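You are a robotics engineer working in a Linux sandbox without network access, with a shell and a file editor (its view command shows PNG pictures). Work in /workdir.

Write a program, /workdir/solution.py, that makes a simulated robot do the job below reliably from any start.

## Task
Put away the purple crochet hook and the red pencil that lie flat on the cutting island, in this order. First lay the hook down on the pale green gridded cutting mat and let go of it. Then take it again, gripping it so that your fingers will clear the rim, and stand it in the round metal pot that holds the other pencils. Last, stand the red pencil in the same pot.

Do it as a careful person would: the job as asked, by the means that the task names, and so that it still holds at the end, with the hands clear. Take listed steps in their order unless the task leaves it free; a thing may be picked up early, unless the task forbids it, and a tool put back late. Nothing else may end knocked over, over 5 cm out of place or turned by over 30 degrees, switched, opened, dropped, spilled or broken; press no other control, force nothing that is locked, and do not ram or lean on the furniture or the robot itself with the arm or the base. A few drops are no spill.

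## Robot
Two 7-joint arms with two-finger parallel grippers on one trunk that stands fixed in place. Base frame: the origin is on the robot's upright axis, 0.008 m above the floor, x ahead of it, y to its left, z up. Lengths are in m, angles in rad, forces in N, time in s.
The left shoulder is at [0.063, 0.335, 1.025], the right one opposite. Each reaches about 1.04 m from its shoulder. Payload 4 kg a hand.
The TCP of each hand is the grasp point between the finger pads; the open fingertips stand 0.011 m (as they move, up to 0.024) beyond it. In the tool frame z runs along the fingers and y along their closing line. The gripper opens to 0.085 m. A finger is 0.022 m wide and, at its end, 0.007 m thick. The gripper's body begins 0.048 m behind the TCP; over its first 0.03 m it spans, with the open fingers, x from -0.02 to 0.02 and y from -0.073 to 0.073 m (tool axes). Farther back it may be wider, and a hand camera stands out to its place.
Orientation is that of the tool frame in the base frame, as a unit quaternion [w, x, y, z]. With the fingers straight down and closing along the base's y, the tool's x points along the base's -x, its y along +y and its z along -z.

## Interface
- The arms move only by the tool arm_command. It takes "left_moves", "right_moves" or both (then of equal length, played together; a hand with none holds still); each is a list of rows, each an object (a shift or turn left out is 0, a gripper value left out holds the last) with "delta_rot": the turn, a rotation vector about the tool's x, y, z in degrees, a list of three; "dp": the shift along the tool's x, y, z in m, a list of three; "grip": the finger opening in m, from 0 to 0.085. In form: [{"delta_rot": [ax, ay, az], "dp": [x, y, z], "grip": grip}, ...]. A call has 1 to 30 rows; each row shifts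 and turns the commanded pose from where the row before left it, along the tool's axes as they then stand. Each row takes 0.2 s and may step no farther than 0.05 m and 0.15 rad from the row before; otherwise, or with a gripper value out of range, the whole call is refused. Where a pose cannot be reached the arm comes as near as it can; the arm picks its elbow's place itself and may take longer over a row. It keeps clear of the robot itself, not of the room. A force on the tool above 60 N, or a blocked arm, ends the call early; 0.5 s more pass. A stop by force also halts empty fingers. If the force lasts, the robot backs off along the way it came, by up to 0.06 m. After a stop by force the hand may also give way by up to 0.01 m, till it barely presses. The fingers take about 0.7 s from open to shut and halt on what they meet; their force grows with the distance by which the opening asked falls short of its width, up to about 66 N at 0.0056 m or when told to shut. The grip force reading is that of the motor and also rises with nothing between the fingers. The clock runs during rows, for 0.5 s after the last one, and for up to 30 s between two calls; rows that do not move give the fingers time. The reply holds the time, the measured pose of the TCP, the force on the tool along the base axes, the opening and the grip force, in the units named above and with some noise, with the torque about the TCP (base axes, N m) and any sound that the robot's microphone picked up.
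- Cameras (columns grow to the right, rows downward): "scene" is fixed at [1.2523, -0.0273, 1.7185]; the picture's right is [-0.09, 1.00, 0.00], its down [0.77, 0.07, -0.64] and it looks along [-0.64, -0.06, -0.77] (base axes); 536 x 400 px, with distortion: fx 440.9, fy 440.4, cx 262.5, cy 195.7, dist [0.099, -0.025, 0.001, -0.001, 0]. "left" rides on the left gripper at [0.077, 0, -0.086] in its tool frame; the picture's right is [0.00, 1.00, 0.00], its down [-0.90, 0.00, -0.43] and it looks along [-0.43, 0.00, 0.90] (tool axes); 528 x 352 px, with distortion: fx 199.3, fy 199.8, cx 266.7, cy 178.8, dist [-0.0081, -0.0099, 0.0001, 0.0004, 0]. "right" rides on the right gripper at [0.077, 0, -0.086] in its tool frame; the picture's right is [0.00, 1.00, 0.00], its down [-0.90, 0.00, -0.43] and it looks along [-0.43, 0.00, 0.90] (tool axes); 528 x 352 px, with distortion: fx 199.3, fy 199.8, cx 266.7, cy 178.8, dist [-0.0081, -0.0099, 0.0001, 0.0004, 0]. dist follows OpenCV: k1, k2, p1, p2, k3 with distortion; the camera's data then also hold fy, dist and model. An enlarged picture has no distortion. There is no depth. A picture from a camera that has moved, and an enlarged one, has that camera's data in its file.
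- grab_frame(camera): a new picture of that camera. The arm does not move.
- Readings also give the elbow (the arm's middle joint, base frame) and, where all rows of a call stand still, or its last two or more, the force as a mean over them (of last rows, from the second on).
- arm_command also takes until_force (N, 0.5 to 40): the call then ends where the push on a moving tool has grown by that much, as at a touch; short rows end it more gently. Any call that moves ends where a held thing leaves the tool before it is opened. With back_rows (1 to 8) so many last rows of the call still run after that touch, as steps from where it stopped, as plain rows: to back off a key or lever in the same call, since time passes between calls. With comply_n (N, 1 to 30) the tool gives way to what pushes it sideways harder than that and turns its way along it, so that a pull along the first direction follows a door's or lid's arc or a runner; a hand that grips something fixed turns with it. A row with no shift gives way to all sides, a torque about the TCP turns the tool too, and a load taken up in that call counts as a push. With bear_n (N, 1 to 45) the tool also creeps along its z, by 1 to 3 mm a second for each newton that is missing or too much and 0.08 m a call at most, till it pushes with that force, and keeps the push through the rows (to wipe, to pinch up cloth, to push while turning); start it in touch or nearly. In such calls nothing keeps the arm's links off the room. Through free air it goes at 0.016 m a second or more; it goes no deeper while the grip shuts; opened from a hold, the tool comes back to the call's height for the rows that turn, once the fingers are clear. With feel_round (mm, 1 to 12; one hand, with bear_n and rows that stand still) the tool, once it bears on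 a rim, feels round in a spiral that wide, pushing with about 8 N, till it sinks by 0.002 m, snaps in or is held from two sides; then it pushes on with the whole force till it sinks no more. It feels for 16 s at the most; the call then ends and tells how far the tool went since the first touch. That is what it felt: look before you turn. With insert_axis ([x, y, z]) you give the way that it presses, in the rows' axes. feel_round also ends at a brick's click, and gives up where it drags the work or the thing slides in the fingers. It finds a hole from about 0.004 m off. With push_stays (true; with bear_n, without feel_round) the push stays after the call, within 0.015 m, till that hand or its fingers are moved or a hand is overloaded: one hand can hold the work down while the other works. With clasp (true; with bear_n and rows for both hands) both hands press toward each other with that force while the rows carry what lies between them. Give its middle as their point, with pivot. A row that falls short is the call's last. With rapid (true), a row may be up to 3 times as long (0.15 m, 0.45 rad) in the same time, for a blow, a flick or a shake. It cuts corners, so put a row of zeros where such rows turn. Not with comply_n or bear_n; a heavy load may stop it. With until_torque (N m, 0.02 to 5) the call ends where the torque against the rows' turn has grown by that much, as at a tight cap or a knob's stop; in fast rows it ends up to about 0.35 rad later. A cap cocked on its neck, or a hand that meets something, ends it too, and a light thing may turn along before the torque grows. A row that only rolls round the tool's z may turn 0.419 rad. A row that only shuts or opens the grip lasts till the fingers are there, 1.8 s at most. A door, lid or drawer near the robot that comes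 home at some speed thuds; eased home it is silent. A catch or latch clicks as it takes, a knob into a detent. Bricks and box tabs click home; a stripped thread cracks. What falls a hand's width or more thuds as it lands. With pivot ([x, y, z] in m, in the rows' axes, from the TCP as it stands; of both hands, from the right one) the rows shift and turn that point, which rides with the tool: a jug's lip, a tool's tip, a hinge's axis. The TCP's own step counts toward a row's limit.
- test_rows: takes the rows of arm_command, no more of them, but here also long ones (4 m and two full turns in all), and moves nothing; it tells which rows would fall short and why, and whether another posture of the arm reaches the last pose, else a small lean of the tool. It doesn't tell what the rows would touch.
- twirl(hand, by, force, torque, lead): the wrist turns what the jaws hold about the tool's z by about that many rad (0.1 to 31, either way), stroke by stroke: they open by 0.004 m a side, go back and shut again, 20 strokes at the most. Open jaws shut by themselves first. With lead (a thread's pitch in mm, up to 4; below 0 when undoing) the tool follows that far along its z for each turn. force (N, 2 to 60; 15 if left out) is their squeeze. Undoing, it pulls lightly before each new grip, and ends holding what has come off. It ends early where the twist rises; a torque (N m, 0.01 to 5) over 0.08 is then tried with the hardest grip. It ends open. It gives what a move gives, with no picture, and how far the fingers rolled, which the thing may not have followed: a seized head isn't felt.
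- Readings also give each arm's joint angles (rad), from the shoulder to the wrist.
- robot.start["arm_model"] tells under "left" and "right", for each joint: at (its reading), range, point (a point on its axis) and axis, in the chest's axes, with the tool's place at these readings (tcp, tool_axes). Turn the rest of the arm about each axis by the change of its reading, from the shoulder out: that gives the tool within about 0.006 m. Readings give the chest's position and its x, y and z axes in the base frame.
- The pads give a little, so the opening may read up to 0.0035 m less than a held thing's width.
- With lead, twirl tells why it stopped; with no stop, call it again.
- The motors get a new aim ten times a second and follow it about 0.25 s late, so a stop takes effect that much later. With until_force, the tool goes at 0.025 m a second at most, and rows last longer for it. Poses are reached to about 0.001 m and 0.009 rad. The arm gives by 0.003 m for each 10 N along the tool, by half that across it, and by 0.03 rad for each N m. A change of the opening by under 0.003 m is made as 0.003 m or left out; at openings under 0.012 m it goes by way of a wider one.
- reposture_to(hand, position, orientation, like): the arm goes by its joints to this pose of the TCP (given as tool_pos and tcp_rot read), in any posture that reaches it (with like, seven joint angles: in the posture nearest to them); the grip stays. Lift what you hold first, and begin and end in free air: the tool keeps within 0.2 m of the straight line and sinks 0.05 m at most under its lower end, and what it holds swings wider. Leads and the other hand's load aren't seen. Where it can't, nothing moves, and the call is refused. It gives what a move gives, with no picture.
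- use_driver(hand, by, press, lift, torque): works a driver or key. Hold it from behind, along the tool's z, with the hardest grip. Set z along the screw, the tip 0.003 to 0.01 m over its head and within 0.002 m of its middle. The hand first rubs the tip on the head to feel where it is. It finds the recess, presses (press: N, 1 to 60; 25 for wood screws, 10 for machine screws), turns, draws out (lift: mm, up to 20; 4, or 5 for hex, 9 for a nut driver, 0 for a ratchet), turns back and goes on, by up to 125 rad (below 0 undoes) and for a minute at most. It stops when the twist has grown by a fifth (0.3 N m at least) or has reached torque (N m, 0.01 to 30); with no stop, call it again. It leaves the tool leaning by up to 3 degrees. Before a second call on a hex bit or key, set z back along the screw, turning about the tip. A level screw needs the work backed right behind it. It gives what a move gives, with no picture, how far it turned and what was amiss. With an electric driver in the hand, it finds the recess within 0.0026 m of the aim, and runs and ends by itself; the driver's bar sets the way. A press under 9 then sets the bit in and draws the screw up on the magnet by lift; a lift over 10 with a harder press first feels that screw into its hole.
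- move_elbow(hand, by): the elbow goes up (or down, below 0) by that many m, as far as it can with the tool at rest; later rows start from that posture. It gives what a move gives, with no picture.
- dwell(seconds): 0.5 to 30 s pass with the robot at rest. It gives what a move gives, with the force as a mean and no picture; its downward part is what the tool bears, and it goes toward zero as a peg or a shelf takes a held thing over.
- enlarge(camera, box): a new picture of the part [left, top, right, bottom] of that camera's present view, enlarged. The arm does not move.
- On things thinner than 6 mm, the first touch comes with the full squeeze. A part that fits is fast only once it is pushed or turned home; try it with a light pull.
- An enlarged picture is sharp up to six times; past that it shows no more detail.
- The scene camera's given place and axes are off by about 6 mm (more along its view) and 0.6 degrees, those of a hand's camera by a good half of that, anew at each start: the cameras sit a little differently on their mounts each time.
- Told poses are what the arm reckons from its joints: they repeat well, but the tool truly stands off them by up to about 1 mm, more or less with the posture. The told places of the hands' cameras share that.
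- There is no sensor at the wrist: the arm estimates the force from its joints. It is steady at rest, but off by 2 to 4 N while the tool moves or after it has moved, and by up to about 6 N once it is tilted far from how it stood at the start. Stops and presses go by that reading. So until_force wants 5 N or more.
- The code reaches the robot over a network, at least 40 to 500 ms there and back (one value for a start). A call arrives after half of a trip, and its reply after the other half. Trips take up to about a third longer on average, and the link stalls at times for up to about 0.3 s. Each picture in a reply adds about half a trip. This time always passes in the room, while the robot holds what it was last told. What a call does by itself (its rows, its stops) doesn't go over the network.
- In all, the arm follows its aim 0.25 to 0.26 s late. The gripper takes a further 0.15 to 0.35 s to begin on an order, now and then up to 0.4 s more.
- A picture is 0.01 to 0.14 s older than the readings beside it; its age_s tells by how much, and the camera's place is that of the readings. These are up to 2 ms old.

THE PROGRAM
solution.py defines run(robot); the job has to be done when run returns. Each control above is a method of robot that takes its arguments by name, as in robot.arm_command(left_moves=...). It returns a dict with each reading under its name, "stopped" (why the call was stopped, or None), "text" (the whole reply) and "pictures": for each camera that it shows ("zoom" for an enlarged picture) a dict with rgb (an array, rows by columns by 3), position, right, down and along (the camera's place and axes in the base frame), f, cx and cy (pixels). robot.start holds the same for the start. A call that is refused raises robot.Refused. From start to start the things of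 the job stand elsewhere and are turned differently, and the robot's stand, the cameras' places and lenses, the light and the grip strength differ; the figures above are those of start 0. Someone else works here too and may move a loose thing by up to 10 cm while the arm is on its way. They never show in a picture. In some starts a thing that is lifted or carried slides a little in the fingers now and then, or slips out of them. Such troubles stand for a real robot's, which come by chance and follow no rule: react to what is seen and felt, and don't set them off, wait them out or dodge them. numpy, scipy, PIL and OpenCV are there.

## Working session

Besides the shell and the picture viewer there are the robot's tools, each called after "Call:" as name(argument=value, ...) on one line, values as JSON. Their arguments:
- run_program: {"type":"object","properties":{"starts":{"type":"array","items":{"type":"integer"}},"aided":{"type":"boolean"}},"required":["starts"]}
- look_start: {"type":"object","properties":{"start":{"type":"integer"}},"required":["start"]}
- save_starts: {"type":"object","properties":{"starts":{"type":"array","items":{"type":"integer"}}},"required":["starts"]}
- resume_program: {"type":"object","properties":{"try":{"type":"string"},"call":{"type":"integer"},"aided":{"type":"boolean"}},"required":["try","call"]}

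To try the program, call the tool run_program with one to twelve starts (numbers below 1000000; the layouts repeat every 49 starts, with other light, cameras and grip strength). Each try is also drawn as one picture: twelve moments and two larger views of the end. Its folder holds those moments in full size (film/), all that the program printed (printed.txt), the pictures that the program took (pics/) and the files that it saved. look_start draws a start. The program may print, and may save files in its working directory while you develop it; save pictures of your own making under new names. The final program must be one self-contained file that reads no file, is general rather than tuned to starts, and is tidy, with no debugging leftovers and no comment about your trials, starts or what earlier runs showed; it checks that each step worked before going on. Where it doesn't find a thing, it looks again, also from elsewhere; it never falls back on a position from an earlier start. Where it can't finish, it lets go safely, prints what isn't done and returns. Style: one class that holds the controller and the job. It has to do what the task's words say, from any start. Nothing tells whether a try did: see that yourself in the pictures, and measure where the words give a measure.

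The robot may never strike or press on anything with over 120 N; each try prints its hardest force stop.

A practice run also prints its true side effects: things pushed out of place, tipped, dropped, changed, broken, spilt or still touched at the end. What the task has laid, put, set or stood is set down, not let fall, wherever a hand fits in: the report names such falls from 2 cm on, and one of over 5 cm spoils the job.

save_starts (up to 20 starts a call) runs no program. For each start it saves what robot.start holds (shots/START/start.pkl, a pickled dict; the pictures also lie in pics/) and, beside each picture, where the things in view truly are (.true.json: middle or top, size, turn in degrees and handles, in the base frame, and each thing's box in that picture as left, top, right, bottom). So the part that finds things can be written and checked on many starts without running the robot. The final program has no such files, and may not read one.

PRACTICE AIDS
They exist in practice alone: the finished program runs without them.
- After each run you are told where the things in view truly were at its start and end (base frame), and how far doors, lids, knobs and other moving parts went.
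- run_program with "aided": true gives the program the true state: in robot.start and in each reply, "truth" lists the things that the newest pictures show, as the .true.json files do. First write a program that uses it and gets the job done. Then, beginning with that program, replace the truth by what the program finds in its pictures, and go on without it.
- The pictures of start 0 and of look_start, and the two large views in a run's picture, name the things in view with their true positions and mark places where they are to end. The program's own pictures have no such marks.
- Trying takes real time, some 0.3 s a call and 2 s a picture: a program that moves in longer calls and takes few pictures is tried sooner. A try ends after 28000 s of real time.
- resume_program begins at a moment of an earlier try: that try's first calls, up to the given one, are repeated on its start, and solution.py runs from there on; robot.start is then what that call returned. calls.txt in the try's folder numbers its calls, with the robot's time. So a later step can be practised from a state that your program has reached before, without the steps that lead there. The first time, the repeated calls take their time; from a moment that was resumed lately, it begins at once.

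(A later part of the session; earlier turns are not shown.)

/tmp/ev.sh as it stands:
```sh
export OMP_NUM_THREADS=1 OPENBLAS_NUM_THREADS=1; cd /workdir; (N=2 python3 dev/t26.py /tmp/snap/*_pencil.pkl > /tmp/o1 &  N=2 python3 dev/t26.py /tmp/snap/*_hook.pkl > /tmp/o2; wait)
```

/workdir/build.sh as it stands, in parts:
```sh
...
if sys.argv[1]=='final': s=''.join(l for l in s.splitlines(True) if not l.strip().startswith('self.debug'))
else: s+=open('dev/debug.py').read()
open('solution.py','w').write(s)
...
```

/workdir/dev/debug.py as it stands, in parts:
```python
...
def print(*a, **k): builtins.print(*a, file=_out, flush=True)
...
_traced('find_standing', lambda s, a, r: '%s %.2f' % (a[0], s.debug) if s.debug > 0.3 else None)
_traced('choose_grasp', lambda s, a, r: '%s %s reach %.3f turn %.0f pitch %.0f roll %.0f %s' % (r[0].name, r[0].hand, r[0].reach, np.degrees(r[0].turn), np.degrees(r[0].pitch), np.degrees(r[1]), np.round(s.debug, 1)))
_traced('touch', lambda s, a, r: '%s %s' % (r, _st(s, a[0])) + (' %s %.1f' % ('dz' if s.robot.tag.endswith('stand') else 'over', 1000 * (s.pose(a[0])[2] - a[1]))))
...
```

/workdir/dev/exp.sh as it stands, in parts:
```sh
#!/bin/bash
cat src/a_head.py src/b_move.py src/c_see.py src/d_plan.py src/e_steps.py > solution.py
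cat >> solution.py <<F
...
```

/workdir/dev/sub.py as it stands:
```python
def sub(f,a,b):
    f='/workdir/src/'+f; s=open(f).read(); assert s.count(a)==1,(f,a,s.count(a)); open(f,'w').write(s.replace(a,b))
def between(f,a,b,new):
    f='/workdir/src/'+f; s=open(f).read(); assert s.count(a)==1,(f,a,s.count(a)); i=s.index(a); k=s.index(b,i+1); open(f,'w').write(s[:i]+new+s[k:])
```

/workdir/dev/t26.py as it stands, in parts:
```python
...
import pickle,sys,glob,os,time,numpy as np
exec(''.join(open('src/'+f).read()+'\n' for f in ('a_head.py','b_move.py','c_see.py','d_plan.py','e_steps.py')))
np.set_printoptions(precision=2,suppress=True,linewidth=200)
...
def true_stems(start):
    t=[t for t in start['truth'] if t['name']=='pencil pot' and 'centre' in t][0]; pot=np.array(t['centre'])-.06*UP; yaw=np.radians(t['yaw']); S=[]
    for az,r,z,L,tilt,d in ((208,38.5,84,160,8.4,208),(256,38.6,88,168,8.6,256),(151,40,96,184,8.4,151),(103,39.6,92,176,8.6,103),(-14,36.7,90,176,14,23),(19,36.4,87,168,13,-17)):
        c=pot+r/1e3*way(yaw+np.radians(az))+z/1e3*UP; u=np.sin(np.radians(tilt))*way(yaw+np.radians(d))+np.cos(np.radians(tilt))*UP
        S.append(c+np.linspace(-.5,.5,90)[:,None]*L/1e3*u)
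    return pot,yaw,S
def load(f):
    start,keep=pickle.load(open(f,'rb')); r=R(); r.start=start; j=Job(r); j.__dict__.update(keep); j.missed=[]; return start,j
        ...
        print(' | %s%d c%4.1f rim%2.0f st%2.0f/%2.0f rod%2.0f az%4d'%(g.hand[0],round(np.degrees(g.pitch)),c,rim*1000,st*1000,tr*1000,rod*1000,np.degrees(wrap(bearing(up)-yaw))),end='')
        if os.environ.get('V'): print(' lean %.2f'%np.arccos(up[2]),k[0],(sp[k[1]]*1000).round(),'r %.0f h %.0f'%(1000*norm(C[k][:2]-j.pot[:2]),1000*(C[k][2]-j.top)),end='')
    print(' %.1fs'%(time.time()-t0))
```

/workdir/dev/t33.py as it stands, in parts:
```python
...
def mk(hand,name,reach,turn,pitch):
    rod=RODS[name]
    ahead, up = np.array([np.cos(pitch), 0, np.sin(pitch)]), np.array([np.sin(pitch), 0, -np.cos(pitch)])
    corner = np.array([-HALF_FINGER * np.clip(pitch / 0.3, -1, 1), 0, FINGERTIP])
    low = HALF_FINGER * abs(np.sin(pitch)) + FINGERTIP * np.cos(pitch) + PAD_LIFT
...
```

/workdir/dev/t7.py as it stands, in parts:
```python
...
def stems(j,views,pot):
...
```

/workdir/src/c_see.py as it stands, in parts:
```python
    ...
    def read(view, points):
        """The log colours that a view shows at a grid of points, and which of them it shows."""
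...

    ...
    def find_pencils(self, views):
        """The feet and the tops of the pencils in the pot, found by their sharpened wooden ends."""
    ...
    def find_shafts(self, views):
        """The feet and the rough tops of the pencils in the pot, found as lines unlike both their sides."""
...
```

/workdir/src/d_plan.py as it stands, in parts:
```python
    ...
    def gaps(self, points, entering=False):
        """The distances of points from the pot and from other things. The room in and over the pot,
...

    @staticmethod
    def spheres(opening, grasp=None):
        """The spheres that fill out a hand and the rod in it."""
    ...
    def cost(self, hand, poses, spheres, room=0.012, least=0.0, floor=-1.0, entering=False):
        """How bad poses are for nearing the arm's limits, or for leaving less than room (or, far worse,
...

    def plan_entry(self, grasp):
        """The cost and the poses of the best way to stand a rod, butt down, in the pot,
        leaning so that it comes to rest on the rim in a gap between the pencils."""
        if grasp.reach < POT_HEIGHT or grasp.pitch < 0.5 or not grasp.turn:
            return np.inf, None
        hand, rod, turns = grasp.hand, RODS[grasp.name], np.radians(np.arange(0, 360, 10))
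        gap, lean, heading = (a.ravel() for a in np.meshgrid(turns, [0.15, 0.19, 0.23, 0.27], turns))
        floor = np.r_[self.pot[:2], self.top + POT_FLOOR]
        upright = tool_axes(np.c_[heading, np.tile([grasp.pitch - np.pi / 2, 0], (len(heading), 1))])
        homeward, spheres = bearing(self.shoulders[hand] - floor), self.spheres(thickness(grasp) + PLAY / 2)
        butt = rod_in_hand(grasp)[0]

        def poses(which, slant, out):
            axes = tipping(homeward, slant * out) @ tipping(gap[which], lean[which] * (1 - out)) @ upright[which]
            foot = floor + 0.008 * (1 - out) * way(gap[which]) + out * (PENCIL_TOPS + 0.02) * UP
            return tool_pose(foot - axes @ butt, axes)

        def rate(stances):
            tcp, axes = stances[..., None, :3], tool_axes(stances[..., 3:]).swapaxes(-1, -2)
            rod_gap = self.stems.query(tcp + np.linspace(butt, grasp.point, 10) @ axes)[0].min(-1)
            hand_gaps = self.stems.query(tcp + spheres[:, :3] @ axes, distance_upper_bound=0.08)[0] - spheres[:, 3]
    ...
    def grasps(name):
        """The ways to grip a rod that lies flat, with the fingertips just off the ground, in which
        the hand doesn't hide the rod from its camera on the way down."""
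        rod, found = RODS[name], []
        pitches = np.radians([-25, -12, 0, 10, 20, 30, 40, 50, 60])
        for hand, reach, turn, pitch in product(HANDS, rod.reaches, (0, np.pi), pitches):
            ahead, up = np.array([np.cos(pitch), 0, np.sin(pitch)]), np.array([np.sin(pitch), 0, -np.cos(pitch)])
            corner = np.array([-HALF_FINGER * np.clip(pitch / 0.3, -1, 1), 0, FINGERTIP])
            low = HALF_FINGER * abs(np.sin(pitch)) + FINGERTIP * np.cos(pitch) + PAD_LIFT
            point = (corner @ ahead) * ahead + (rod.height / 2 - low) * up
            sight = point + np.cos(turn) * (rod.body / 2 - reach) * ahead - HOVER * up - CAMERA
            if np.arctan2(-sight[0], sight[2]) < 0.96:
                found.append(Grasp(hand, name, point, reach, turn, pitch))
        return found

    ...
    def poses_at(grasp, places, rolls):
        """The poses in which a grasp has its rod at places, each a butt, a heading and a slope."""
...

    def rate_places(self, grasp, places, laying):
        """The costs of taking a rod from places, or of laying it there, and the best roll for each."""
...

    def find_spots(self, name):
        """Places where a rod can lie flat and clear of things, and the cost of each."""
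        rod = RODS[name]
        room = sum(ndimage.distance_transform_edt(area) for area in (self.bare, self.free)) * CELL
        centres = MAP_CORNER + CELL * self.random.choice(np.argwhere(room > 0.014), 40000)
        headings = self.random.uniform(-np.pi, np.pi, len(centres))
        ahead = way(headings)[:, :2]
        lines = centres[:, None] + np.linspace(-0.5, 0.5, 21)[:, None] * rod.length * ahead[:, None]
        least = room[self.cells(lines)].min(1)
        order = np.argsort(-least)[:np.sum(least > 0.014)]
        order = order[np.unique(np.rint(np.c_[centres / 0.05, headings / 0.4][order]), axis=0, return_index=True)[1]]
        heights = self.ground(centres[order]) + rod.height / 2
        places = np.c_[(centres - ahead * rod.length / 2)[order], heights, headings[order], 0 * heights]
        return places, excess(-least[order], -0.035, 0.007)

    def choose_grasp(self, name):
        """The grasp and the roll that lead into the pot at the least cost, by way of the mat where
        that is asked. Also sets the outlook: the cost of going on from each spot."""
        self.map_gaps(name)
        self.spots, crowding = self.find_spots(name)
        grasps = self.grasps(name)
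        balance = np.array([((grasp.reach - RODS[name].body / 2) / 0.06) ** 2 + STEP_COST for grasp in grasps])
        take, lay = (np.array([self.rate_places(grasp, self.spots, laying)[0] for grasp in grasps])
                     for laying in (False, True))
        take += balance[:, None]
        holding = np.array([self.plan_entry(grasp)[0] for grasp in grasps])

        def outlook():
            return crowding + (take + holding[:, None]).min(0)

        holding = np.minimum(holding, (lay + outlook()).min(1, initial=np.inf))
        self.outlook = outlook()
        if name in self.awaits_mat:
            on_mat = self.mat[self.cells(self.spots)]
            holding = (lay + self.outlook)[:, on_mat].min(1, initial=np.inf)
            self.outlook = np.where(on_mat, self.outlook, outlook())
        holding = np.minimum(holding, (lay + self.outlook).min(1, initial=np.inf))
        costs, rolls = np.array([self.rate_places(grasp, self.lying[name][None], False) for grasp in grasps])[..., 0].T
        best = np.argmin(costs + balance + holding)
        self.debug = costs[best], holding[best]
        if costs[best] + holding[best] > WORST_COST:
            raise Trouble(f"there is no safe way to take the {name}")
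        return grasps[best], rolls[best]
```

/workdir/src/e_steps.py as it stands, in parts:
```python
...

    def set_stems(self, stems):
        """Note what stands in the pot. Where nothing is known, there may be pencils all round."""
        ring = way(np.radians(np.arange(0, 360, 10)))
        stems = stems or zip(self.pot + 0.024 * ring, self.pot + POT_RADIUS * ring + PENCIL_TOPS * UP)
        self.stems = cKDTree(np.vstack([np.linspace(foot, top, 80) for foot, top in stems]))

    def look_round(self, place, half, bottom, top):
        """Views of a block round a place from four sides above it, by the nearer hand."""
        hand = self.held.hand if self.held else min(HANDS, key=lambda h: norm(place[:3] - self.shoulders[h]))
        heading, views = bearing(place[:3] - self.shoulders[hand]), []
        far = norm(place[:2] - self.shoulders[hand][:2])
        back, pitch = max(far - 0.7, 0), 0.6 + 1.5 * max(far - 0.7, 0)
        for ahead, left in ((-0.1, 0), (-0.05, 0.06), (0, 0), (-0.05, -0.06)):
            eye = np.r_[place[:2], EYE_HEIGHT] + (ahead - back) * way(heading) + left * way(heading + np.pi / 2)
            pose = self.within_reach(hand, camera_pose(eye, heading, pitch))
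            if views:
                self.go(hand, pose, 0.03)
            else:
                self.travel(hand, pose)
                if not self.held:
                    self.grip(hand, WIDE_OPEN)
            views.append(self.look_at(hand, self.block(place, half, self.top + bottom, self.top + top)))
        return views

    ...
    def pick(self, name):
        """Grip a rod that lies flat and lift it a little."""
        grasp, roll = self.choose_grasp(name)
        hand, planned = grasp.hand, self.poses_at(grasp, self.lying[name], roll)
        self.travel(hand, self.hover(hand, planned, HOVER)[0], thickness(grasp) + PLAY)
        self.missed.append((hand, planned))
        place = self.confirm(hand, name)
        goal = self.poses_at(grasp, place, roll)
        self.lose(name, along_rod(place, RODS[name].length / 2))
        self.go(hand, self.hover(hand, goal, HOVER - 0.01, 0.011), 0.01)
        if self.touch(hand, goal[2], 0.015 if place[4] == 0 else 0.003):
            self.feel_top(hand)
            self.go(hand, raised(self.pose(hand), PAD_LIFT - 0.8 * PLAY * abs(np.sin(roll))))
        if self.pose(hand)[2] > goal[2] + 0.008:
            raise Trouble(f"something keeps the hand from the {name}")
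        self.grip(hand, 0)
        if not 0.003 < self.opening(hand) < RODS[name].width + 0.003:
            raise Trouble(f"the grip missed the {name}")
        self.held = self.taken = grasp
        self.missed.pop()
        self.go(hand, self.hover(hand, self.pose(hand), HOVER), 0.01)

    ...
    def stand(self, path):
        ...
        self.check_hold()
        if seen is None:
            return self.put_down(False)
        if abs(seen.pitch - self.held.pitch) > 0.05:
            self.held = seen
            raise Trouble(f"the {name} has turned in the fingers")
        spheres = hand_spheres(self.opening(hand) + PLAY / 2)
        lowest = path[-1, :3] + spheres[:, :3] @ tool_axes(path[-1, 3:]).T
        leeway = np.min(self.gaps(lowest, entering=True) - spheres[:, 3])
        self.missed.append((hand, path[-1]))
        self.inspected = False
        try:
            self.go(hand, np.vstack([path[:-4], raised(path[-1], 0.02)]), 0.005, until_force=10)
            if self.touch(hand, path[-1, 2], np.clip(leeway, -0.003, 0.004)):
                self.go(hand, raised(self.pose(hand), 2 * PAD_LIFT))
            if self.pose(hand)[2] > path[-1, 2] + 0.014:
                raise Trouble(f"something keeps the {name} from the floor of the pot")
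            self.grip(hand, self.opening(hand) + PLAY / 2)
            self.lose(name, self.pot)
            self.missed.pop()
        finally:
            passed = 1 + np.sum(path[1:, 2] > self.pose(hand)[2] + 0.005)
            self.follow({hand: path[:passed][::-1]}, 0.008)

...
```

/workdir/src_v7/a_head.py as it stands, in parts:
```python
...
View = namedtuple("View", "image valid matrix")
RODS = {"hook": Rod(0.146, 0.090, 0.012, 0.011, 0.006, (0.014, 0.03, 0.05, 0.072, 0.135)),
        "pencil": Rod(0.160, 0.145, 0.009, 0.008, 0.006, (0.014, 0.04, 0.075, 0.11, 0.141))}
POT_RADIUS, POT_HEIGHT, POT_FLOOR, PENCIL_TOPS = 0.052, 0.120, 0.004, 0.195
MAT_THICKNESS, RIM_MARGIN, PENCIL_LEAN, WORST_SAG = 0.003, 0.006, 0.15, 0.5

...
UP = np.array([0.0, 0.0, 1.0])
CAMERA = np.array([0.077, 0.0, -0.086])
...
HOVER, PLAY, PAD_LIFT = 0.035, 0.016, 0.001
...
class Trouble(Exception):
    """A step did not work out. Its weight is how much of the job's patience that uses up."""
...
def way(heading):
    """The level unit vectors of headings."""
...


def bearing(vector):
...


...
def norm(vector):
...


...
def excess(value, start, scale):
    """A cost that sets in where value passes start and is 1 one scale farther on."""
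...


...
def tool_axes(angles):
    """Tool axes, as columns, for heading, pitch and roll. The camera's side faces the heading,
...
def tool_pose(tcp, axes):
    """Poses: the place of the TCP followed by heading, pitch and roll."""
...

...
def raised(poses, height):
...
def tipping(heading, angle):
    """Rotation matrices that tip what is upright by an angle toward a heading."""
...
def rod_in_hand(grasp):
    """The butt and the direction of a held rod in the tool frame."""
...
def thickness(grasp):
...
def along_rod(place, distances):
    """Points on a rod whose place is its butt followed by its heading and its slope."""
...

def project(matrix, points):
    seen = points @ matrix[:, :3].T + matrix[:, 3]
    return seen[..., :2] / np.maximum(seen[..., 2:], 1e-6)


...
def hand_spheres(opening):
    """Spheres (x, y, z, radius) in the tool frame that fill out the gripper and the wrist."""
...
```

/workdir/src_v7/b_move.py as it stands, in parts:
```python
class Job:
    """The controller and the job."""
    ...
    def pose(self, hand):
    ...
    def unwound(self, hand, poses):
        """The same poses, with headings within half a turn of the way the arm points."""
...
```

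```bash
cd /workdir; export OMP_NUM_THREADS=1; cp -r src src_v8; cat dev/sub.py; python3 - <<'EOF'
import sys; sys.path.insert(0,'dev')
s=open('src/d_plan.py').read()
a=s.index('    def plan_entry('); b=s.index('    @staticmethod\n    def grasps(')
new='''    def find_rests(self):
        """For places all round the rim on which a rod may lean: the roomiest place for its foot,
        the way from there to the rim, and the cost of resting there."""
        outward, steps = way(np.radians(np.arange(0, 360, 10)))[:, None], np.arange(-0.012, 0.013, 0.004)
        shifts = np.array([(x, y, 0) for x, y in product(steps, steps) if np.hypot(x, y) < 0.013])
        feet = self.pot + 0.008 * outward + shifts + POT_FLOOR * UP
        rims = self.pot + 0.045 * outward + POT_HEIGHT * UP
        swept = np.vstack([np.linspace(feet, top, 12) for top in (rims, feet + POT_HEIGHT * UP)])
        straying = excess(norm(shifts), 0, 0.007)
        best = np.argmin(straying + excess(-self.stems.query(swept)[0], -0.02, 0.0012).mean(0), 1)
        feet, rims = feet[np.arange(len(feet)), best], rims[:, 0]
        return feet, rims - feet, straying[best] + excess(-self.stems.query(rims + 0.01 * UP)[0], -0.03, 0.007)

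    def plan_entry(self, grasp):
        """The cost and the poses of the best way to stand a rod, butt down, in the pot, leaning so
        that it comes to rest on the rim in a gap between the pencils. The last stretch is straight."""
        if grasp.reach < POT_HEIGHT or grasp.pitch < 0.5 or not grasp.turn:
            return np.inf, None
        hand, rod, (feet, rises, costs) = grasp.hand, RODS[grasp.name], self.find_rests()
        options = np.meshgrid(np.arange(len(feet)), [0.5, 0.62, 0.74, 0.87], np.radians(np.arange(0, 360, 10)))
        rest, share, heading = (option.ravel() for option in options)
        lean = share * np.arccos(rises[:, 2] / norm(rises))[rest]
        upright = tool_axes(np.c_[heading, np.tile([grasp.pitch - np.pi / 2, 0], (len(heading), 1))])
        homeward, spheres = bearing(self.shoulders[hand] - self.pot), hand_spheres(thickness(grasp) + PLAY / 2)
        butt, axis = rod_in_hand(grasp)

        def poses(which, slant, out, back=0.02):
            axes = tipping(bearing(rises[rest[which]]), lean[which] * (1 - out)) @ upright[which]
            axes = tipping(homeward, slant * out) @ axes
            return tool_pose(feet[rest[which]] + out * PENCIL_TOPS * UP - axes @ (butt - back * axis), axes)

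        def rate(stances):
            tcp, axes = stances[..., None, :3], tool_axes(stances[..., 3:]).swapaxes(-1, -2)
            rod_gap = self.stems.query(tcp + np.linspace(butt, grasp.point, 12) @ axes)[0].min(-1)
            hand_gaps = self.stems.query(tcp + spheres[:, :3] @ axes, distance_upper_bound=0.08)[0] - spheres[:, 3]
            return (self.cost(hand, stances, spheres, entering=True) + excess(-hand_gaps.min(-1), -0.019, 0.0015)
                    + excess(-rod_gap, -0.02, 0.0025) + excess(rod.width / 2 - rod_gap, -0.01, 0.0008))

        costs = costs[rest] + excess(-share, -0.87, 0.3) + excess(rod.width / rod.body - lean, -0.08, 0.02)
        if self.held:
            costs += 0.5 * np.abs(self.unwound(hand, poses(slice(None), 0, 1))[:, 3] - self.pose(hand)[3])
        best = np.argsort(costs + rate(poses(slice(None), 0, 0, 0)))[:60]
        paths = np.stack([np.stack([poses(best, slant, out) for out in np.linspace(1, 0, 14) ** 1.3]
                                   + [poses(best, 0, 0, 0)], 1) for slant in (0, 0.2, 0.4)])
        along = rate(paths)
        costs = costs[best] + along.max(-1) + along.mean(-1)
        return costs.min(), paths[np.unravel_index(np.argmin(costs), costs.shape)]

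'''
open('src/d_plan.py','w').write(s[:a]+new+s[b:])
from sub import *
sub('e_steps.py','np.vstack([path[:-4], raised(path[-1], 0.02)])','np.vstack([path[:-1], raised(path[-1], 0.012)])')
sub('e_steps.py','if self.pose(hand)[2] > path[-1, 2] + 0.014:\n                raise Trouble(f"something keeps the {name} from the floor of the pot")\n            ','')
EOF
sed -i 's/N=2/V=1 N=1/g' /tmp/ev.sh; sed -i "s/,k\[0\],(sp\[k\[1\]\]\*1000).round(),'r %.0f h %.0f'%(1000\*norm(C\[k\]\[:2\]-j.pot\[:2\]),1000\*(C\[k\]\[2\]-j.top))/,'foot %2.0f'%(1000*norm((p[-1,:3]+ax[-1]@rod_in_hand(g)[0]-j.pot)[:2]))/" dev/t26.py; bash /tmp/ev.sh; paste <(cut -c1-76 /tmp/o2) <(cut -c18-76 /tmp/o1)
```

```text
def sub(f,a,b):
    f='/workdir/src/'+f; s=open(f).read(); assert s.count(a)==1,(f,a,s.count(a)); open(f,'w').write(s.replace(a,b))
def between(f,a,b,new):
    f='/workdir/src/'+f; s=open(f).read(); assert s.count(a)==1,(f,a,s.count(a)); i=s.index(a); k=s.index(b,i+1); open(f,'w').write(s[:i]+new+s[k:])
026 120_hook   12 | r60 c21.8 rim27 st11/11 rod12 az 129 lean 0.18 foot  1 2	 | r60 c18.7 rim31 st12/13 rod10 az 142 lean 0.20 foot  6 3
026 53_hook    12 | l60 c21.8 rim 6 st10/11 rod11 az -48 lean 0.23 foot  4 2	 | l60 c 9.4 rim 8 st14/16 rod10 az  63 lean 0.30 foot  4 3
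026 54_hook    12 | l60 c14.3 rim 5 st13/11 rod10 az -48 lean 0.23 foot  5 2	 | l60 c12.0 rim10 st14/16 rod 2 az -62 lean 0.21 foot 12 2
026 57_hook    11 | l60 c10.3 rim27 st12/11 rod12 az -27 lean 0.20 foot  6 2	 | r60 c13.2 rim11 st12/16 rod 0 az  69 lean 0.23 foot 13 3
026 60_hook    11 | r60 c24.3 rim 3 st12/13 rod 2 az  63 lean 0.27 foot  8 2	 | r60 c 8.7 rim11 st13/16 rod 1 az  77 lean 0.23 foot 13 2
026 61_hook    11 | l60 c17.9 rim27 st11/11 rod10 az -18 lean 0.20 foot  6 2	 | r60 c 7.2 rim11 st13/14 rod 1 az  66 lean 0.23 foot 14 2
026 62_hook    13 | l60 c16.0 rim 5 st12/13 rod 6 az -56 lean 0.22 foot  3 2	 | l60 c12.1 rim 9 st14/16 rod 3 az -65 lean 0.24 foot 12 3
026 63_hook    12 | l60 c21.0 rim27 st10/12 rod10 az -31 lean 0.20 foot  6 2	 | l60 c26.5 rim30 st10/12 rod12 az -36 lean 0.20 foot  5 3
026 64_hook    12 | l60 c20.0 rim 6 st10/12 rod10 az -50 lean 0.23 foot  4 2	 | l60 c16.0 rim 5 st13/18 rod 9 az -48 lean 0.32 foot  4 3
026 65_hook    12 | l60 c12.9 rim27 st11/13 rod 8 az -28 lean 0.19 foot  8 2	 | l60 c10.3 rim 8 st16/17 rod 7 az -69 lean 0.29 foot  4 3
026 68_hook    12 | r60 c10.7 rim26 st11/ 9 rod10 az -41 lean 0.18 foot  5 2	 | r60 c 7.0 rim30 st12/11 rod11 az -41 lean 0.18 foot  5 4
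026 71_hook    12 | r60 c31.1 rim26 st 8/ 8 rod13 az 129 lean 0.18 foot  1 2	 | r60 c26.1 rim31 st10/11 rod 8 az 129 lean 0.18 foot  1 3
029 61_hook    11 | l60 c18.7 rim11 st10/ 9 rod11 az -41 lean 0.19 foot  4 2	 | r60 c 6.5 rim11 st13/14 rod 1 az  66 lean 0.23 foot 14 2
029 66_hook    11 | r60 c17.7 rim 5 st10/ 7 rod 6 az  54 lean 0.19 foot  8 2	 | l60 c12.3 rim 6 st15/18 rod 8 az -53 lean 0.31 foot  3 3
029 67_hook    12 | l60 c21.0 rim 6 st10/ 9 rod11 az -49 lean 0.23 foot  5 2	 | l60 c 9.5 rim10 st14/15 rod 5 az  60 lean 0.25 foot 12 3
029 69_hook    12 | l60 c22.0 rim 6 st10/12 rod10 az -46 lean 0.23 foot  4 2	 | l60 c 8.3 rim10 st17/17 rod 4 az  55 lean 0.25 foot 12 3
029 70_hook    11 | l60 c 9.6 rim27 st12/ 9 rod10 az -27 lean 0.20 foot  6 2	 | r60 c 9.8 rim11 st13/15 rod 1 az  69 lean 0.23 foot 13 3
029 72_hook    12 | l60 c19.8 rim 6 st10/12 rod11 az -48 lean 0.23 foot  4 2	 | l60 c 9.1 rim 8 st16/15 rod 8 az  68 lean 0.29 foot  4 3
029 73_hook    12 | l60 c19.1 rim 5 st12/13 rod 8 az -43 lean 0.23 foot  4 2	 | r60 c18.2 rim 7 st15/16 rod 5 az  43 lean 0.31 foot  7 3
029 74_hook    12 | l60 c14.8 rim27 st11/13 rod 9 az -23 lean 0.20 foot  6 2	 | r60 c29.6 rim10 st13/13 rod 4 az  51 lean 0.22 foot 15 2
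029 75_hook    13 | l60 c22.5 rim 6 st10/13 rod 6 az -48 lean 0.20 foot  6 2	 | l60 c 9.8 rim 8 st16/16 rod 9 az  63 lean 0.30 foot  4 3
029 76_hook    11 | l60 c18.6 rim 5 st12/12 rod 8 az -49 lean 0.20 foot  6 2	 | l60 c10.8 rim 7 st14/17 rod 9 az -62 lean 0.31 foot  3 3
029 77_hook    11 | l60 c16.6 rim 6 st11/11 rod 9 az -48 lean 0.23 foot  4 2	 | l60 c 8.8 rim10 st16/17 rod 3 az  64 lean 0.24 foot 12 2
029 78_hook    12 | l60 c20.4 rim 5 st12/11 rod11 az -59 lean 0.22 foot  3 2	 | l60 c 7.3 rim 9 st17/15 rod 7 az  68 lean 0.27 foot  8 3
031 105_hook   12 | r60 c14.6 rim27 st12/12 rod11 az -21 lean 0.20 foot  5 2	 | l60 c11.6 rim 7 st13/16 rod 8 az  39 lean 0.31 foot  5 3
031 108_hook   11 | l60 c16.8 rim 6 st11/10 rod 4 az  55 lean 0.19 foot  8 2	 | l60 c 5.8 rim10 st14/14 rod 2 az  42 lean 0.25 foot 12 2
031 109_hook   12 | l60 c23.3 rim27 st10/12 rod11 az -24 lean 0.20 foot  5 2	 | r60 c21.9 rim 6 st13/15 rod 5 az  60 lean 0.33 foot 10 3
031 98_hook    12 | l60 c16.1 rim 6 st12/12 rod10 az -49 lean 0.23 foot  4 2	 | l60 c 9.5 rim10 st14/16 rod 4 az  63 lean 0.24 foot 12 2
032 109_hook   12 | l60 c22.5 rim27 st10/ 9 rod 8 az 137 lean 0.19 foot  4 2	 | r60 c30.5 rim10 st11/16 rod 4 az  55 lean 0.22 foot 15 2
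033 122_hook   13 | l60 c21.1 rim 6 st10/10 rod10 az  47 lean 0.23 foot  4 2	 | l60 c11.3 rim 8 st15/16 rod 7 az -52 lean 0.28 foot  7 3
033 125_hook   12 | l60 c16.9 rim27 st10/11 rod11 az -26 lean 0.20 foot  6 2	 | r60 c21.0 rim10 st13/17 rod 3 az -80 lean 0.26 foot 10 2
033 158_hook   11 | l60 c10.3 rim26 st13/10 rod 9 az -27 lean 0.19 foot  8 2	 | r60 c 7.7 rim12 st13/14 rod-4 az  69 lean 0.19 foot 19 2
033 169_hook   13 | r60 c21.5 rim 6 st10/13 rod 8 az -45 lean 0.21 foot  7 2	 | r50 c48.8 rim30 st 7/10 rod 6 az  58 lean 0.19 foot  8 3
```

```bash
cd /workdir; export OMP_NUM_THREADS=1; sed -n 268,308p src/c_see.py; cat > dev/t35.py <<'EOF'
import sys,pickle,glob,time,numpy as np
sys.path.insert(0,'dev')
from t26 import *
A=[];B=[]
for f in sorted(glob.glob('/tmp/insp/03*_0.pkl')):
    views,p,truth=pickle.load(open(f,'rb')); views=[View(a.astype(np.float32),b.astype(np.float32),m) for a,b,m in views]
    j=Job.__new__(Job); j.pot=p; j.top=p[2]; pot,yaw,S=true_stems(truth)
    j.set_stems(j.find_pencils(views)+j.find_shafts(views))
    A.append([j.stems.query(s[[2,15,30,45,60,75]])[0] for s in S])
    B.append(cKDTree(np.vstack(S)).query(j.stems.data.reshape(-1,80,3)[:,[2,15,30,45,60,70]])[0].max(0))
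A=np.array(A)*1000; print(len(A)); print(np.c_[np.median(A,0),np.percentile(A,90,0)].round()); print(np.percentile(B,[50,90],0)*1000)
EOF
python3 dev/t35.py
```

```text
    def find_pencils(self, views):
        """The feet and the tops of the pencils in the pot, found by their sharpened wooden ends."""
        turns, radii = np.radians(np.arange(0, 360, 1.5)), np.arange(0.038, 0.068, 0.0015)
        heights = np.arange(POT_HEIGHT + 0.016, PENCIL_TOPS, 0.002)
        grid = self.pot + (way(turns)[:, None] * radii[:, None])[:, :, None] + heights[:, None] * UP
        blobs, colours = [], []
        for view in views:
            pixels = project(view.matrix, grid)
            millimetre = norm(pixels - np.roll(pixels, 1, 0)).mean() / (1000 * radii.mean() * turns[1])
            image = cv2.GaussianBlur(view.image, (0, 0), 0.5 * millimetre)
            over = image - np.median(image, (0, 1))
            warmth = over[..., 0] - over[..., 2]
            wood = np.clip(np.minimum.reduce([warmth / 0.3, (1.1 - warmth) / 0.3, over[..., 1] / 0.4]), 0, 1)
            blob = cv2.GaussianBlur(wood, (0, 0), 1.5 * millimetre) - cv2.GaussianBlur(wood, (0, 0), 7 * millimetre)
            pixels = pixels.reshape(len(turns), -1, 2)
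            blobs.append(sample(blob, pixels))
            colours.append(sample(cv2.GaussianBlur(image, (0, 0), millimetre), pixels))
        scores = (np.mean(blobs, 0) - np.std(blobs, 0) - 0.5 * norm(np.std(colours, 0))).reshape(grid.shape[:3])
        peaks = scores == ndimage.maximum_filter(scores, (7, 15, 40), mode=("wrap", "nearest", "nearest"))
        cones = grid[peaks & (scores > 0.1) & (heights > heights[0])]
        feet = self.pot + 0.024 * way(bearing(cones - self.pot))
        return list(zip(feet, feet + 1.16 * (cones - feet)))

    def find_shafts(self, views):
        """The feet and the rough tops of the pencils in the pot, found as lines unlike both their sides."""
        turns, skews = np.radians(np.arange(0, 360, 2))[:, None], np.radians(np.arange(-16, 17, 2))
        feet = self.pot + 0.025 * way(turns + 2 * skews)
        rises = self.pot + (POT_RADIUS - 0.0085) * way(turns - skews) + POT_HEIGHT * UP - feet
        points = feet[:, :, None] + np.linspace(0.2, 1.15, 16)[:, None] * rises[:, :, None]
        ridges, colours = [], []
        for view in views:
            across = np.cross(rises[:, :, None], points - self.eye(view))
            across /= norm(across)[..., None]
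            view = view._replace(image=cv2.GaussianBlur(view.image, (0, 0), 1.5))
            left, *inner, right = (self.read(view, (points + aside * across).reshape(-1, 16, 3))[0]
                                   for aside in (-0.0075, -0.0015, 0.0015, 0.0075))
            ridges.append(np.sqrt(np.clip(dot(inner - left, inner - right).min(0), 0, 0.25)))
            colours += inner
        scores = (np.mean(ridges, 0) - 0.3 * norm(np.std(colours, 0))).mean(-1).reshape(feet.shape[:2])
        found = (scores == ndimage.maximum_filter1d(scores.max(1), 13, mode="wrap")[:, None]) & (scores > 0.12)
        return list(zip(feet[found], (feet + 1.35 * rises)[found]))
27
[[ 2.  2.  2.  2.  2.  2.  3.  3.  3.  2.  2.  2.]
 [ 2.  2.  2.  2.  2.  2.  3.  3.  3.  3.  3.  3.]
 [ 2.  2.  1.  1.  1.  1.  3.  2.  2.  2.  2.  2.]
 [ 1.  2.  2.  1.  2.  1.  3.  3.  3.  2.  2.  3.]
 [ 3.  3.  2.  2.  2.  2.  5.  4.  4.  4.  3.  2.]
 [ 4.  3.  3.  2.  3.  2. 16. 14. 10.  7.  5.  3.]]
[[18.38 14.6  10.49  6.84  4.    4.26]
 [19.07 15.69 11.57  8.71  5.25  6.35]]
```

```bash
cd /workdir; export OMP_NUM_THREADS=1; python3 - <<'EOF'
import sys; sys.path.insert(0,'dev')
from sub import *
sub('d_plan.py','''        swept = np.vstack([np.linspace(feet, top, 12) for top in (rims, feet + POT_HEIGHT * UP)])
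        straying = excess(norm(shifts), 0, 0.007)
        best = np.argmin(straying + excess(-self.stems.query(swept)[0], -0.02, 0.0012).mean(0), 1)
''','''        straying, gaps = excess(norm(shifts), 0, 0.005), self.stems.query(np.linspace(feet, rims, 12))[0]
        best = np.argmin(straying + excess(-gaps, -0.02, 0.0012).mean(0), 1)
''')
between('d_plan.py','        def poses(which','        def rate(','''        def poses(which, slant, out, back):
            toward = bearing(rises[rest[which]])
            foot = feet[rest[which]] + back * tipping(toward, lean[which]) @ UP + out * (PENCIL_TOPS + 0.02 - back) * UP
            axes = tipping(homeward, slant * out) @ tipping(toward, lean[which] * (1 - out)) @ upright[which]
            return tool_pose(foot - axes @ butt, axes)

''')
sub('d_plan.py','        butt, axis = rod_in_hand(grasp)\n\n        def poses','        butt = rod_in_hand(grasp)[0]\n\n        def poses')
sub('d_plan.py','poses(slice(None), 0, 1))','poses(slice(None), 0, 1, 0))')
between('d_plan.py','        paths = np.stack([np.stack([poses','        along = rate','''        paths = np.stack([np.stack([poses(best, slant, out, back) for out in np.linspace(1, 0, 13) ** 1.3]
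                                   + [poses(best, 0, 0, part * back) for part in (0.75, 0.5, 0.25, 0)], 1)
                          for slant, back in product((0, 0.2, 0.4), (0.02, 0.08))])
''')
sub('e_steps.py','np.vstack([path[:-1], raised(path[-1], 0.012)]), 0.005, until_force=10)','np.vstack([path[path[:, 2] > near[2]], near]), 0.005, until_force=10)')
sub('e_steps.py','''        leeway = np.min(self.gaps(lowest, entering=True) - spheres[:, 3])
''','''        leeway, near = np.min(self.gaps(lowest, entering=True) - spheres[:, 3]), raised(path[-1], 0.012)
''')
between('e_steps.py','    def set_stems','    def look_round','''    def set_stems(self, stems):
        """Note what stands in the pot. There may be unseen feet of pencils all round, and where
        nothing is known, whole pencils."""
        ring = way(np.radians(np.arange(0, 360, 10)))
        feet, rises = self.pot + PENCIL_FEET * ring, (POT_RADIUS - PENCIL_FEET) * ring + PENCIL_TOPS * UP
        stems = stems + list(zip(feet, feet + (0.15 if stems else 1) * rises))
        self.stems = cKDTree(np.vstack([np.linspace(foot, top, 80) for foot, top in stems]))

''')
sub('a_head.py','POT_RADIUS, POT_HEIGHT, POT_FLOOR, PENCIL_TOPS = 0.052, 0.120, 0.004, 0.195','POT_RADIUS, POT_HEIGHT, POT_FLOOR, PENCIL_FEET, PENCIL_TOPS = 0.052, 0.120, 0.004, 0.0245, 0.195')
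sub('c_see.py','self.pot + 0.024 * way(bearing','self.pot + PENCIL_FEET * way(bearing')
sub('c_see.py','self.pot + 0.025 * way(turns + 2','self.pot + PENCIL_FEET * way(turns + 2')
EOF
bash /tmp/ev.sh; paste <(cut -c1-74 /tmp/o2) <(cut -c18-80 /tmp/o1)
```

```text
026 120_hook   48 | r60 c23.7 rim 6 st10/12 rod 8 az -45 lean 0.23 foot  5	 | r60 c21.8 rim31 st12/13 rod10 az 142 lean 0.20 foot  6 6.1s
026 53_hook    49 | l60 c23.4 rim 6 st10/11 rod11 az -48 lean 0.23 foot  4	 | l60 c10.7 rim 8 st14/16 rod10 az  63 lean 0.30 foot  4 5.6s
026 54_hook    48 | l60 c16.2 rim 5 st14/11 rod10 az -48 lean 0.23 foot  5	 | l60 c13.1 rim 6 st20/21 rod 6 az -53 lean 0.31 foot  3 5.5s
026 57_hook    47 | l60 c13.4 rim27 st12/11 rod12 az -27 lean 0.20 foot  6	 | r60 c24.6 rim 8 st12/15 rod 5 az  61 lean 0.30 foot  4 5.9s
026 60_hook    47 | r50 c25.6 rim26 st 8/10 rod 9 az  76 lean 0.18 foot  3	 | r60 c22.7 rim 8 st 9/13 rod 4 az  57 lean 0.28 foot  7 5.3s
026 61_hook    47 | l60 c19.2 rim11 st10/ 9 rod11 az -41 lean 0.19 foot  4	 | r60 c21.2 rim 8 st12/14 rod 4 az  58 lean 0.28 foot  7 5.3s
026 62_hook    49 | l60 c16.6 rim 5 st12/13 rod 6 az -56 lean 0.22 foot  3	 | l60 c15.8 rim 7 st13/15 rod 6 az -48 lean 0.30 foot  8 5.2s
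026 63_hook    48 | l50 c23.0 rim25 st 9/12 rod 9 az -42 lean 0.18 foot  5	 | l60 c36.1 rim30 st10/13 rod12 az  10 lean 0.20 foot  5 6.3s
026 64_hook    47 | l60 c18.9 rim 6 st11/ 8 rod 7 az  53 lean 0.22 foot  3	 | l60 c17.4 rim 7 st12/20 rod 8 az -61 lean 0.31 foot  3 6.1s
026 65_hook    48 | l60 c16.1 rim27 st11/13 rod 8 az -28 lean 0.19 foot  8	 | l60 c11.2 rim 8 st16/18 rod 7 az -69 lean 0.29 foot  4 5.7s
026 68_hook    48 | r60 c11.9 rim26 st11/ 9 rod10 az -41 lean 0.18 foot  5	 | r50 c 8.5 rim28 st11/11 rod12 az -54 lean 0.17 foot  4 6.9s
026 71_hook    48 | r60 c34.5 rim26 st 8/ 8 rod13 az 129 lean 0.18 foot  1	 | r60 c29.0 rim31 st10/11 rod 8 az 129 lean 0.18 foot  1 5.4s
029 61_hook    47 | l60 c20.0 rim11 st10/ 9 rod11 az -41 lean 0.19 foot  4	 | r60 c25.4 rim 9 st13/14 rod 3 az  72 lean 0.28 foot  9 4.1s
029 66_hook    47 | r60 c17.2 rim 5 st10/ 6 rod10 az  54 lean 0.22 foot  2	 | l60 c13.6 rim 6 st15/18 rod 8 az -53 lean 0.31 foot  3 6.0s
029 67_hook    48 | l60 c22.2 rim 6 st10/ 9 rod11 az -49 lean 0.23 foot  5	 | r60 c20.0 rim 7 st15/15 rod 5 az  45 lean 0.31 foot  7 4.7s
029 69_hook    48 | l60 c23.4 rim 6 st10/12 rod10 az -46 lean 0.23 foot  4	 | l60 c16.0 rim 7 st14/12 rod 6 az  49 lean 0.25 foot  8 5.1s
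029 70_hook    47 | l60 c12.4 rim27 st12/ 9 rod10 az -27 lean 0.20 foot  6	 | r40 c18.8 rim28 st10/10 rod 6 az  45 lean 0.17 foot  8 5.5s
029 72_hook    48 | l60 c21.1 rim 6 st10/12 rod11 az -48 lean 0.23 foot  4	 | l60 c12.8 rim 7 st17/15 rod 9 az  70 lean 0.32 foot  3 5.3s
029 73_hook    48 | l60 c22.6 rim 5 st11/12 rod10 az -51 lean 0.23 foot  5	 | l60 c17.4 rim 6 st16/16 rod 6 az  52 lean 0.30 foot  8 5.2s
029 74_hook    48 | l60 c17.8 rim27 st11/13 rod 9 az -23 lean 0.20 foot  6	 | r50 c37.0 rim 7 st13/15 rod 3 az  75 lean 0.26 foot 10 4.3s
029 75_hook    48 | l60 c24.9 rim 6 st10/12 rod10 az -48 lean 0.23 foot  4	 | l60 c10.4 rim 8 st16/16 rod 9 az  63 lean 0.30 foot  4 5.5s
029 76_hook    47 | r50 c16.2 rim25 st10/ 8 rod10 az  54 lean 0.18 foot  3	 | l60 c11.6 rim 7 st15/18 rod 9 az -62 lean 0.31 foot  3 6.0s
029 77_hook    47 | l60 c18.0 rim 6 st11/11 rod 9 az -48 lean 0.23 foot  4	 | r60 c15.7 rim 7 st14/15 rod 6 az  47 lean 0.30 foot  8 5.1s
029 78_hook    48 | l60 c21.0 rim 5 st12/11 rod11 az -59 lean 0.22 foot  3	 | l60 c12.8 rim 7 st16/16 rod 9 az  40 lean 0.31 foot  7 5.5s
031 105_hook   48 | r60 c18.2 rim27 st12/12 rod11 az -21 lean 0.20 foot  5	 | l60 c13.1 rim 7 st14/16 rod 8 az  39 lean 0.31 foot  5 5.7s
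031 108_hook   47 | l60 c20.2 rim 6 st10/ 9 rod 9 az  52 lean 0.22 foot  4	 | l60 c12.2 rim 8 st17/17 rod 7 az  61 lean 0.30 foot  5 4.7s
031 109_hook   48 | l60 c26.5 rim27 st10/ 9 rod 8 az 137 lean 0.19 foot  4	 | r60 c32.4 rim 6 st 9/15 rod 4 az  52 lean 0.34 foot  9 4.8s
031 98_hook    48 | l60 c17.5 rim 6 st12/12 rod10 az -49 lean 0.23 foot  4	 | r60 c16.3 rim 7 st13/15 rod 6 az  46 lean 0.30 foot  8 4.8s
032 109_hook   48 | l60 c25.3 rim27 st10/ 9 rod 8 az 137 lean 0.19 foot  4	 | r60 c33.6 rim 8 st 9/10 rod 5 az -83 lean 0.29 foot  7 4.4s
033 122_hook   49 | l60 c22.6 rim 5 st11/11 rod 9 az  60 lean 0.22 foot  3	 | l60 c12.2 rim 7 st15/16 rod10 az -64 lean 0.30 foot  4 5.0s
033 125_hook   48 | l60 c19.9 rim27 st10/11 rod11 az -26 lean 0.20 foot  6	 | l60 c16.1 rim 7 st13/17 rod 5 az -66 lean 0.29 foot  5 4.9s
033 158_hook   47 | l60 c13.2 rim26 st13/10 rod 9 az -27 lean 0.19 foot  8	 | r60 c28.0 rim 8 st11/13 rod 4 az  80 lean 0.29 foot  8 5.5s
033 169_hook   49 | r60 c21.7 rim 6 st11/11 rod11 az -50 lean 0.23 foot  1	 | r50 c52.5 rim30 st 7/10 rod 6 az  58 lean 0.19 foot  8 4.7s
```

```bash
cd /workdir; export OMP_NUM_THREADS=1; python3 - <<'EOF'
import sys; sys.path.insert(0,'dev')
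from sub import *
sub('d_plan.py','self.pot + 0.008 * outward','self.pot + 0.01 * outward')
sub('a_head.py','0.003, 0.006, 0.15, 0.5','0.003, 0.007, 0.15, 0.5')
sub('a_head.py','''def project(matrix, points):''','''def swung(place, reach, angle):
    """The place of a rod that is turned level about a point so far from its butt."""
    turned = place + [0, 0, 0, angle, 0]
    return np.r_[place[:3] + along_rod(place, reach) - along_rod(turned, reach), turned[3:]]


def project(matrix, points):''')
sub('d_plan.py','''    def find_spots(self, name):''','''    @staticmethod
    def in_sight(grasp, poses, place):
        """The share of a lying rod's body that the camera sees past the fingers from above poses."""
        body = along_rod(place, np.linspace(0, RODS[grasp.name].body, 30))
        rays = (body - raised(poses, HOVER)[:, None, :3]) @ tool_axes(poses[:, 3:]) - CAMERA
        rays /= norm(rays)[..., None]
        spheres = hand_spheres(thickness(grasp) + PLAY)
        spheres = spheres[spheres[:, 2] > -0.09]
        return np.mean((norm(np.cross(rays[:, :, None], spheres[:, :3] - CAMERA)) - spheres[:, 3]).min(-1) > 0.0045, 1)

    def rate_taking(self, grasp):
        """The cost of taking a rod from where it lies, with the best roll and skew. Where room is
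        short, a skewed hand lets the rod swing into line with the fingers as they shut."""
        place, skews = self.lying[grasp.name], np.radians([0, -7, 7, -13, 13, -20, 20])
        places = np.array([swung(place, grasp.reach, skew) for skew in skews])
        costs, rolls = self.rate_places(grasp, places, False)
        lines = np.array([along_rod(other, np.linspace(0, RODS[grasp.name].length, 20)) for other in places])
        gaps = np.minimum(self.gaps(lines).min(1), 0.012)
        costs += excess(np.abs(skews), 0, 0.06) + excess(-gaps, -gaps[0], 0.0007)
        costs += excess(-self.in_sight(grasp, self.poses_at(grasp, places, rolls), place), -0.68, 0.02)
        best = np.argmin(costs)
        return costs[best], rolls[best], skews[best]

    def find_spots(self, name):''')
sub('d_plan.py','''        costs, rolls = np.array([self.rate_places(grasp, self.lying[name][None], False) for grasp in grasps])[..., 0].T
''','''        costs, rolls, skews = np.array([self.rate_taking(grasp) for grasp in grasps]).T
''')
sub('d_plan.py','return grasps[best], rolls[best]','return grasps[best], rolls[best], skews[best]')
sub('d_plan.py','''"""The grasp and the roll that lead into the pot at the least cost, by way of the mat where
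        that is asked.''','''"""The grasp, roll and skew that lead into the pot at the least cost, by way of the mat where
        that is asked.''')
sub('d_plan.py','np.arctan2(-sight[0], sight[2]) < 0.96','np.arctan2(-sight[0], sight[2]) < 0.96')
sub('e_steps.py','''        grasp, roll = self.choose_grasp(name)
        hand, planned = grasp.hand, self.poses_at(grasp, self.lying[name], roll)
''','''        grasp, roll, skew = self.choose_grasp(name)
        hand, planned = grasp.hand, self.poses_at(grasp, swung(self.lying[name], grasp.reach, skew), roll)
''')
sub('e_steps.py','goal = self.poses_at(grasp, place, roll)','goal = self.poses_at(grasp, swung(place, grasp.reach, skew), roll)')
s=open('dev/debug.py').read()
s=s.replace("roll %.0f %s' %","roll %.0f skew %.0f %s' %").replace("np.degrees(r[1]), np.round","np.degrees(r[1]), np.degrees(r[2]), np.round")
open('dev/debug.py','w').write(s)
EOF
cat > dev/t36.py <<'EOF'
import sys; sys.path.insert(0,'dev')
from t26 import *
for f in sys.argv[1:]:
    start,j=load(f); name=f[:-4].split('_')[-1]; t0=time.time(); j.set_stems([(p[0],p[-1]) for p in j.stems.data.reshape(-1,80,3)])
    try:
        g,r,s=j.choose_grasp(name); print(f[10:-4].ljust(20),'%5s reach %.3f turn %3.0f pitch %3.0f roll %2.0f skew %3.0f'%(g.hand,g.reach,*np.degrees([g.turn,g.pitch,r,s])),np.round(j.debug,1),'%.1fs'%(time.time()-t0))
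    except Trouble as e: print(f,e,j.debug)
    if os.environ.get('V'):
        for c,g in sorted([(j.rate_taking(g),g) for g in j.grasps(name)],key=lambda x:x[0][0])[:6]: print('    %.0f %5s reach %.3f turn %3.0f pitch %3.0f roll %2.0f skew %3.0f'%(c[0],g.hand,g.reach,*np.degrees([g.turn,g.pitch,*c[1:]])))
EOF
V=1 python3 dev/t36.py /tmp/snap/{033_start169,026_start71,026_start120}_pencil.pkl; python3 - <<'EOF'
import sys; sys.path.insert(0,'dev')
from t33 import *
for name in RODS:
  for turn,reach in ((np.pi,0.014),(np.pi,0.04),(0,0.11),(0,RODS[name].reaches[-1])):
    o=[]
    for p in np.radians([10,20,30,40,50,60]):
        g=mk('right',name,reach,turn,p); ahead, up = np.array([np.cos(p), 0, np.sin(p)]), np.array([np.sin(p), 0, -np.cos(p)])
        s=g.point + np.cos(turn) * (RODS[name].body / 2 - reach) * ahead - HOVER * up - CAMERA; o.append(np.arctan2(-s[0],s[2]))
    print(name,turn>0,reach,np.round(o,2))
EOF
```

```text
033_start169_pencil  right reach 0.040 turn 180 pitch  30 roll -8 skew   7 [150.1  78. ] 6.0s
    150 right reach 0.040 turn 180 pitch  30 roll -8 skew   7
    201 right reach 0.040 turn 180 pitch  40 roll -8 skew   7
    246 right reach 0.141 turn 180 pitch  60 roll -8 skew  13
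    281 right reach 0.141 turn 180 pitch  50 roll -8 skew  13
    337 right reach 0.141 turn 180 pitch  40 roll -8 skew  20
    372 right reach 0.014 turn 180 pitch  30 roll -8 skew   0
026_start71_pencil   right reach 0.040 turn 180 pitch  30 roll -8 skew  13 [153.3  58.9] 4.7s
    153 right reach 0.040 turn 180 pitch  30 roll -8 skew  13
    204 right reach 0.014 turn 180 pitch  30 roll -8 skew   7
    266 right reach 0.040 turn 180 pitch  40 roll -8 skew   7
    311 right reach 0.141 turn 180 pitch  60 roll -8 skew  20
    366 right reach 0.141 turn 180 pitch  50 roll -8 skew  13
    392 right reach 0.040 turn   0 pitch -25 roll  8 skew   7
026_start120_pencil  right reach 0.040 turn 180 pitch  30 roll -8 skew  13 [115.3  51.3] 4.9s
    115 right reach 0.040 turn 180 pitch  30 roll -8 skew  13
    223 right reach 0.040 turn 180 pitch  40 roll -8 skew   7
    273 right reach 0.014 turn 180 pitch  30 roll -8 skew   7
    374 right reach 0.141 turn 180 pitch  60 roll -8 skew  20
    439 right reach 0.141 turn 180 pitch  50 roll -8 skew  20
    443 right reach 0.075 turn   0 pitch -12 roll  0 skew  13
hook True 0.014 [0.72 0.78 0.82 0.86 0.89 0.92]
hook True 0.04 [0.59 0.65 0.68 0.71 0.74 0.77]
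hook False 0.11 [0.87 0.94 0.99 1.04 1.09 1.13]
hook False 0.135 [0.96 1.04 1.1  1.17 1.23 1.28]
pencil True 0.014 [0.84 0.91 0.96 1.01 1.05 1.09]
pencil True 0.04 [0.73 0.79 0.83 0.87 0.9  0.93]
pencil False 0.11 [0.75 0.81 0.85 0.89 0.93 0.96]
pencil False 0.141 [0.88 0.95 1.01 1.06 1.11 1.15]
```

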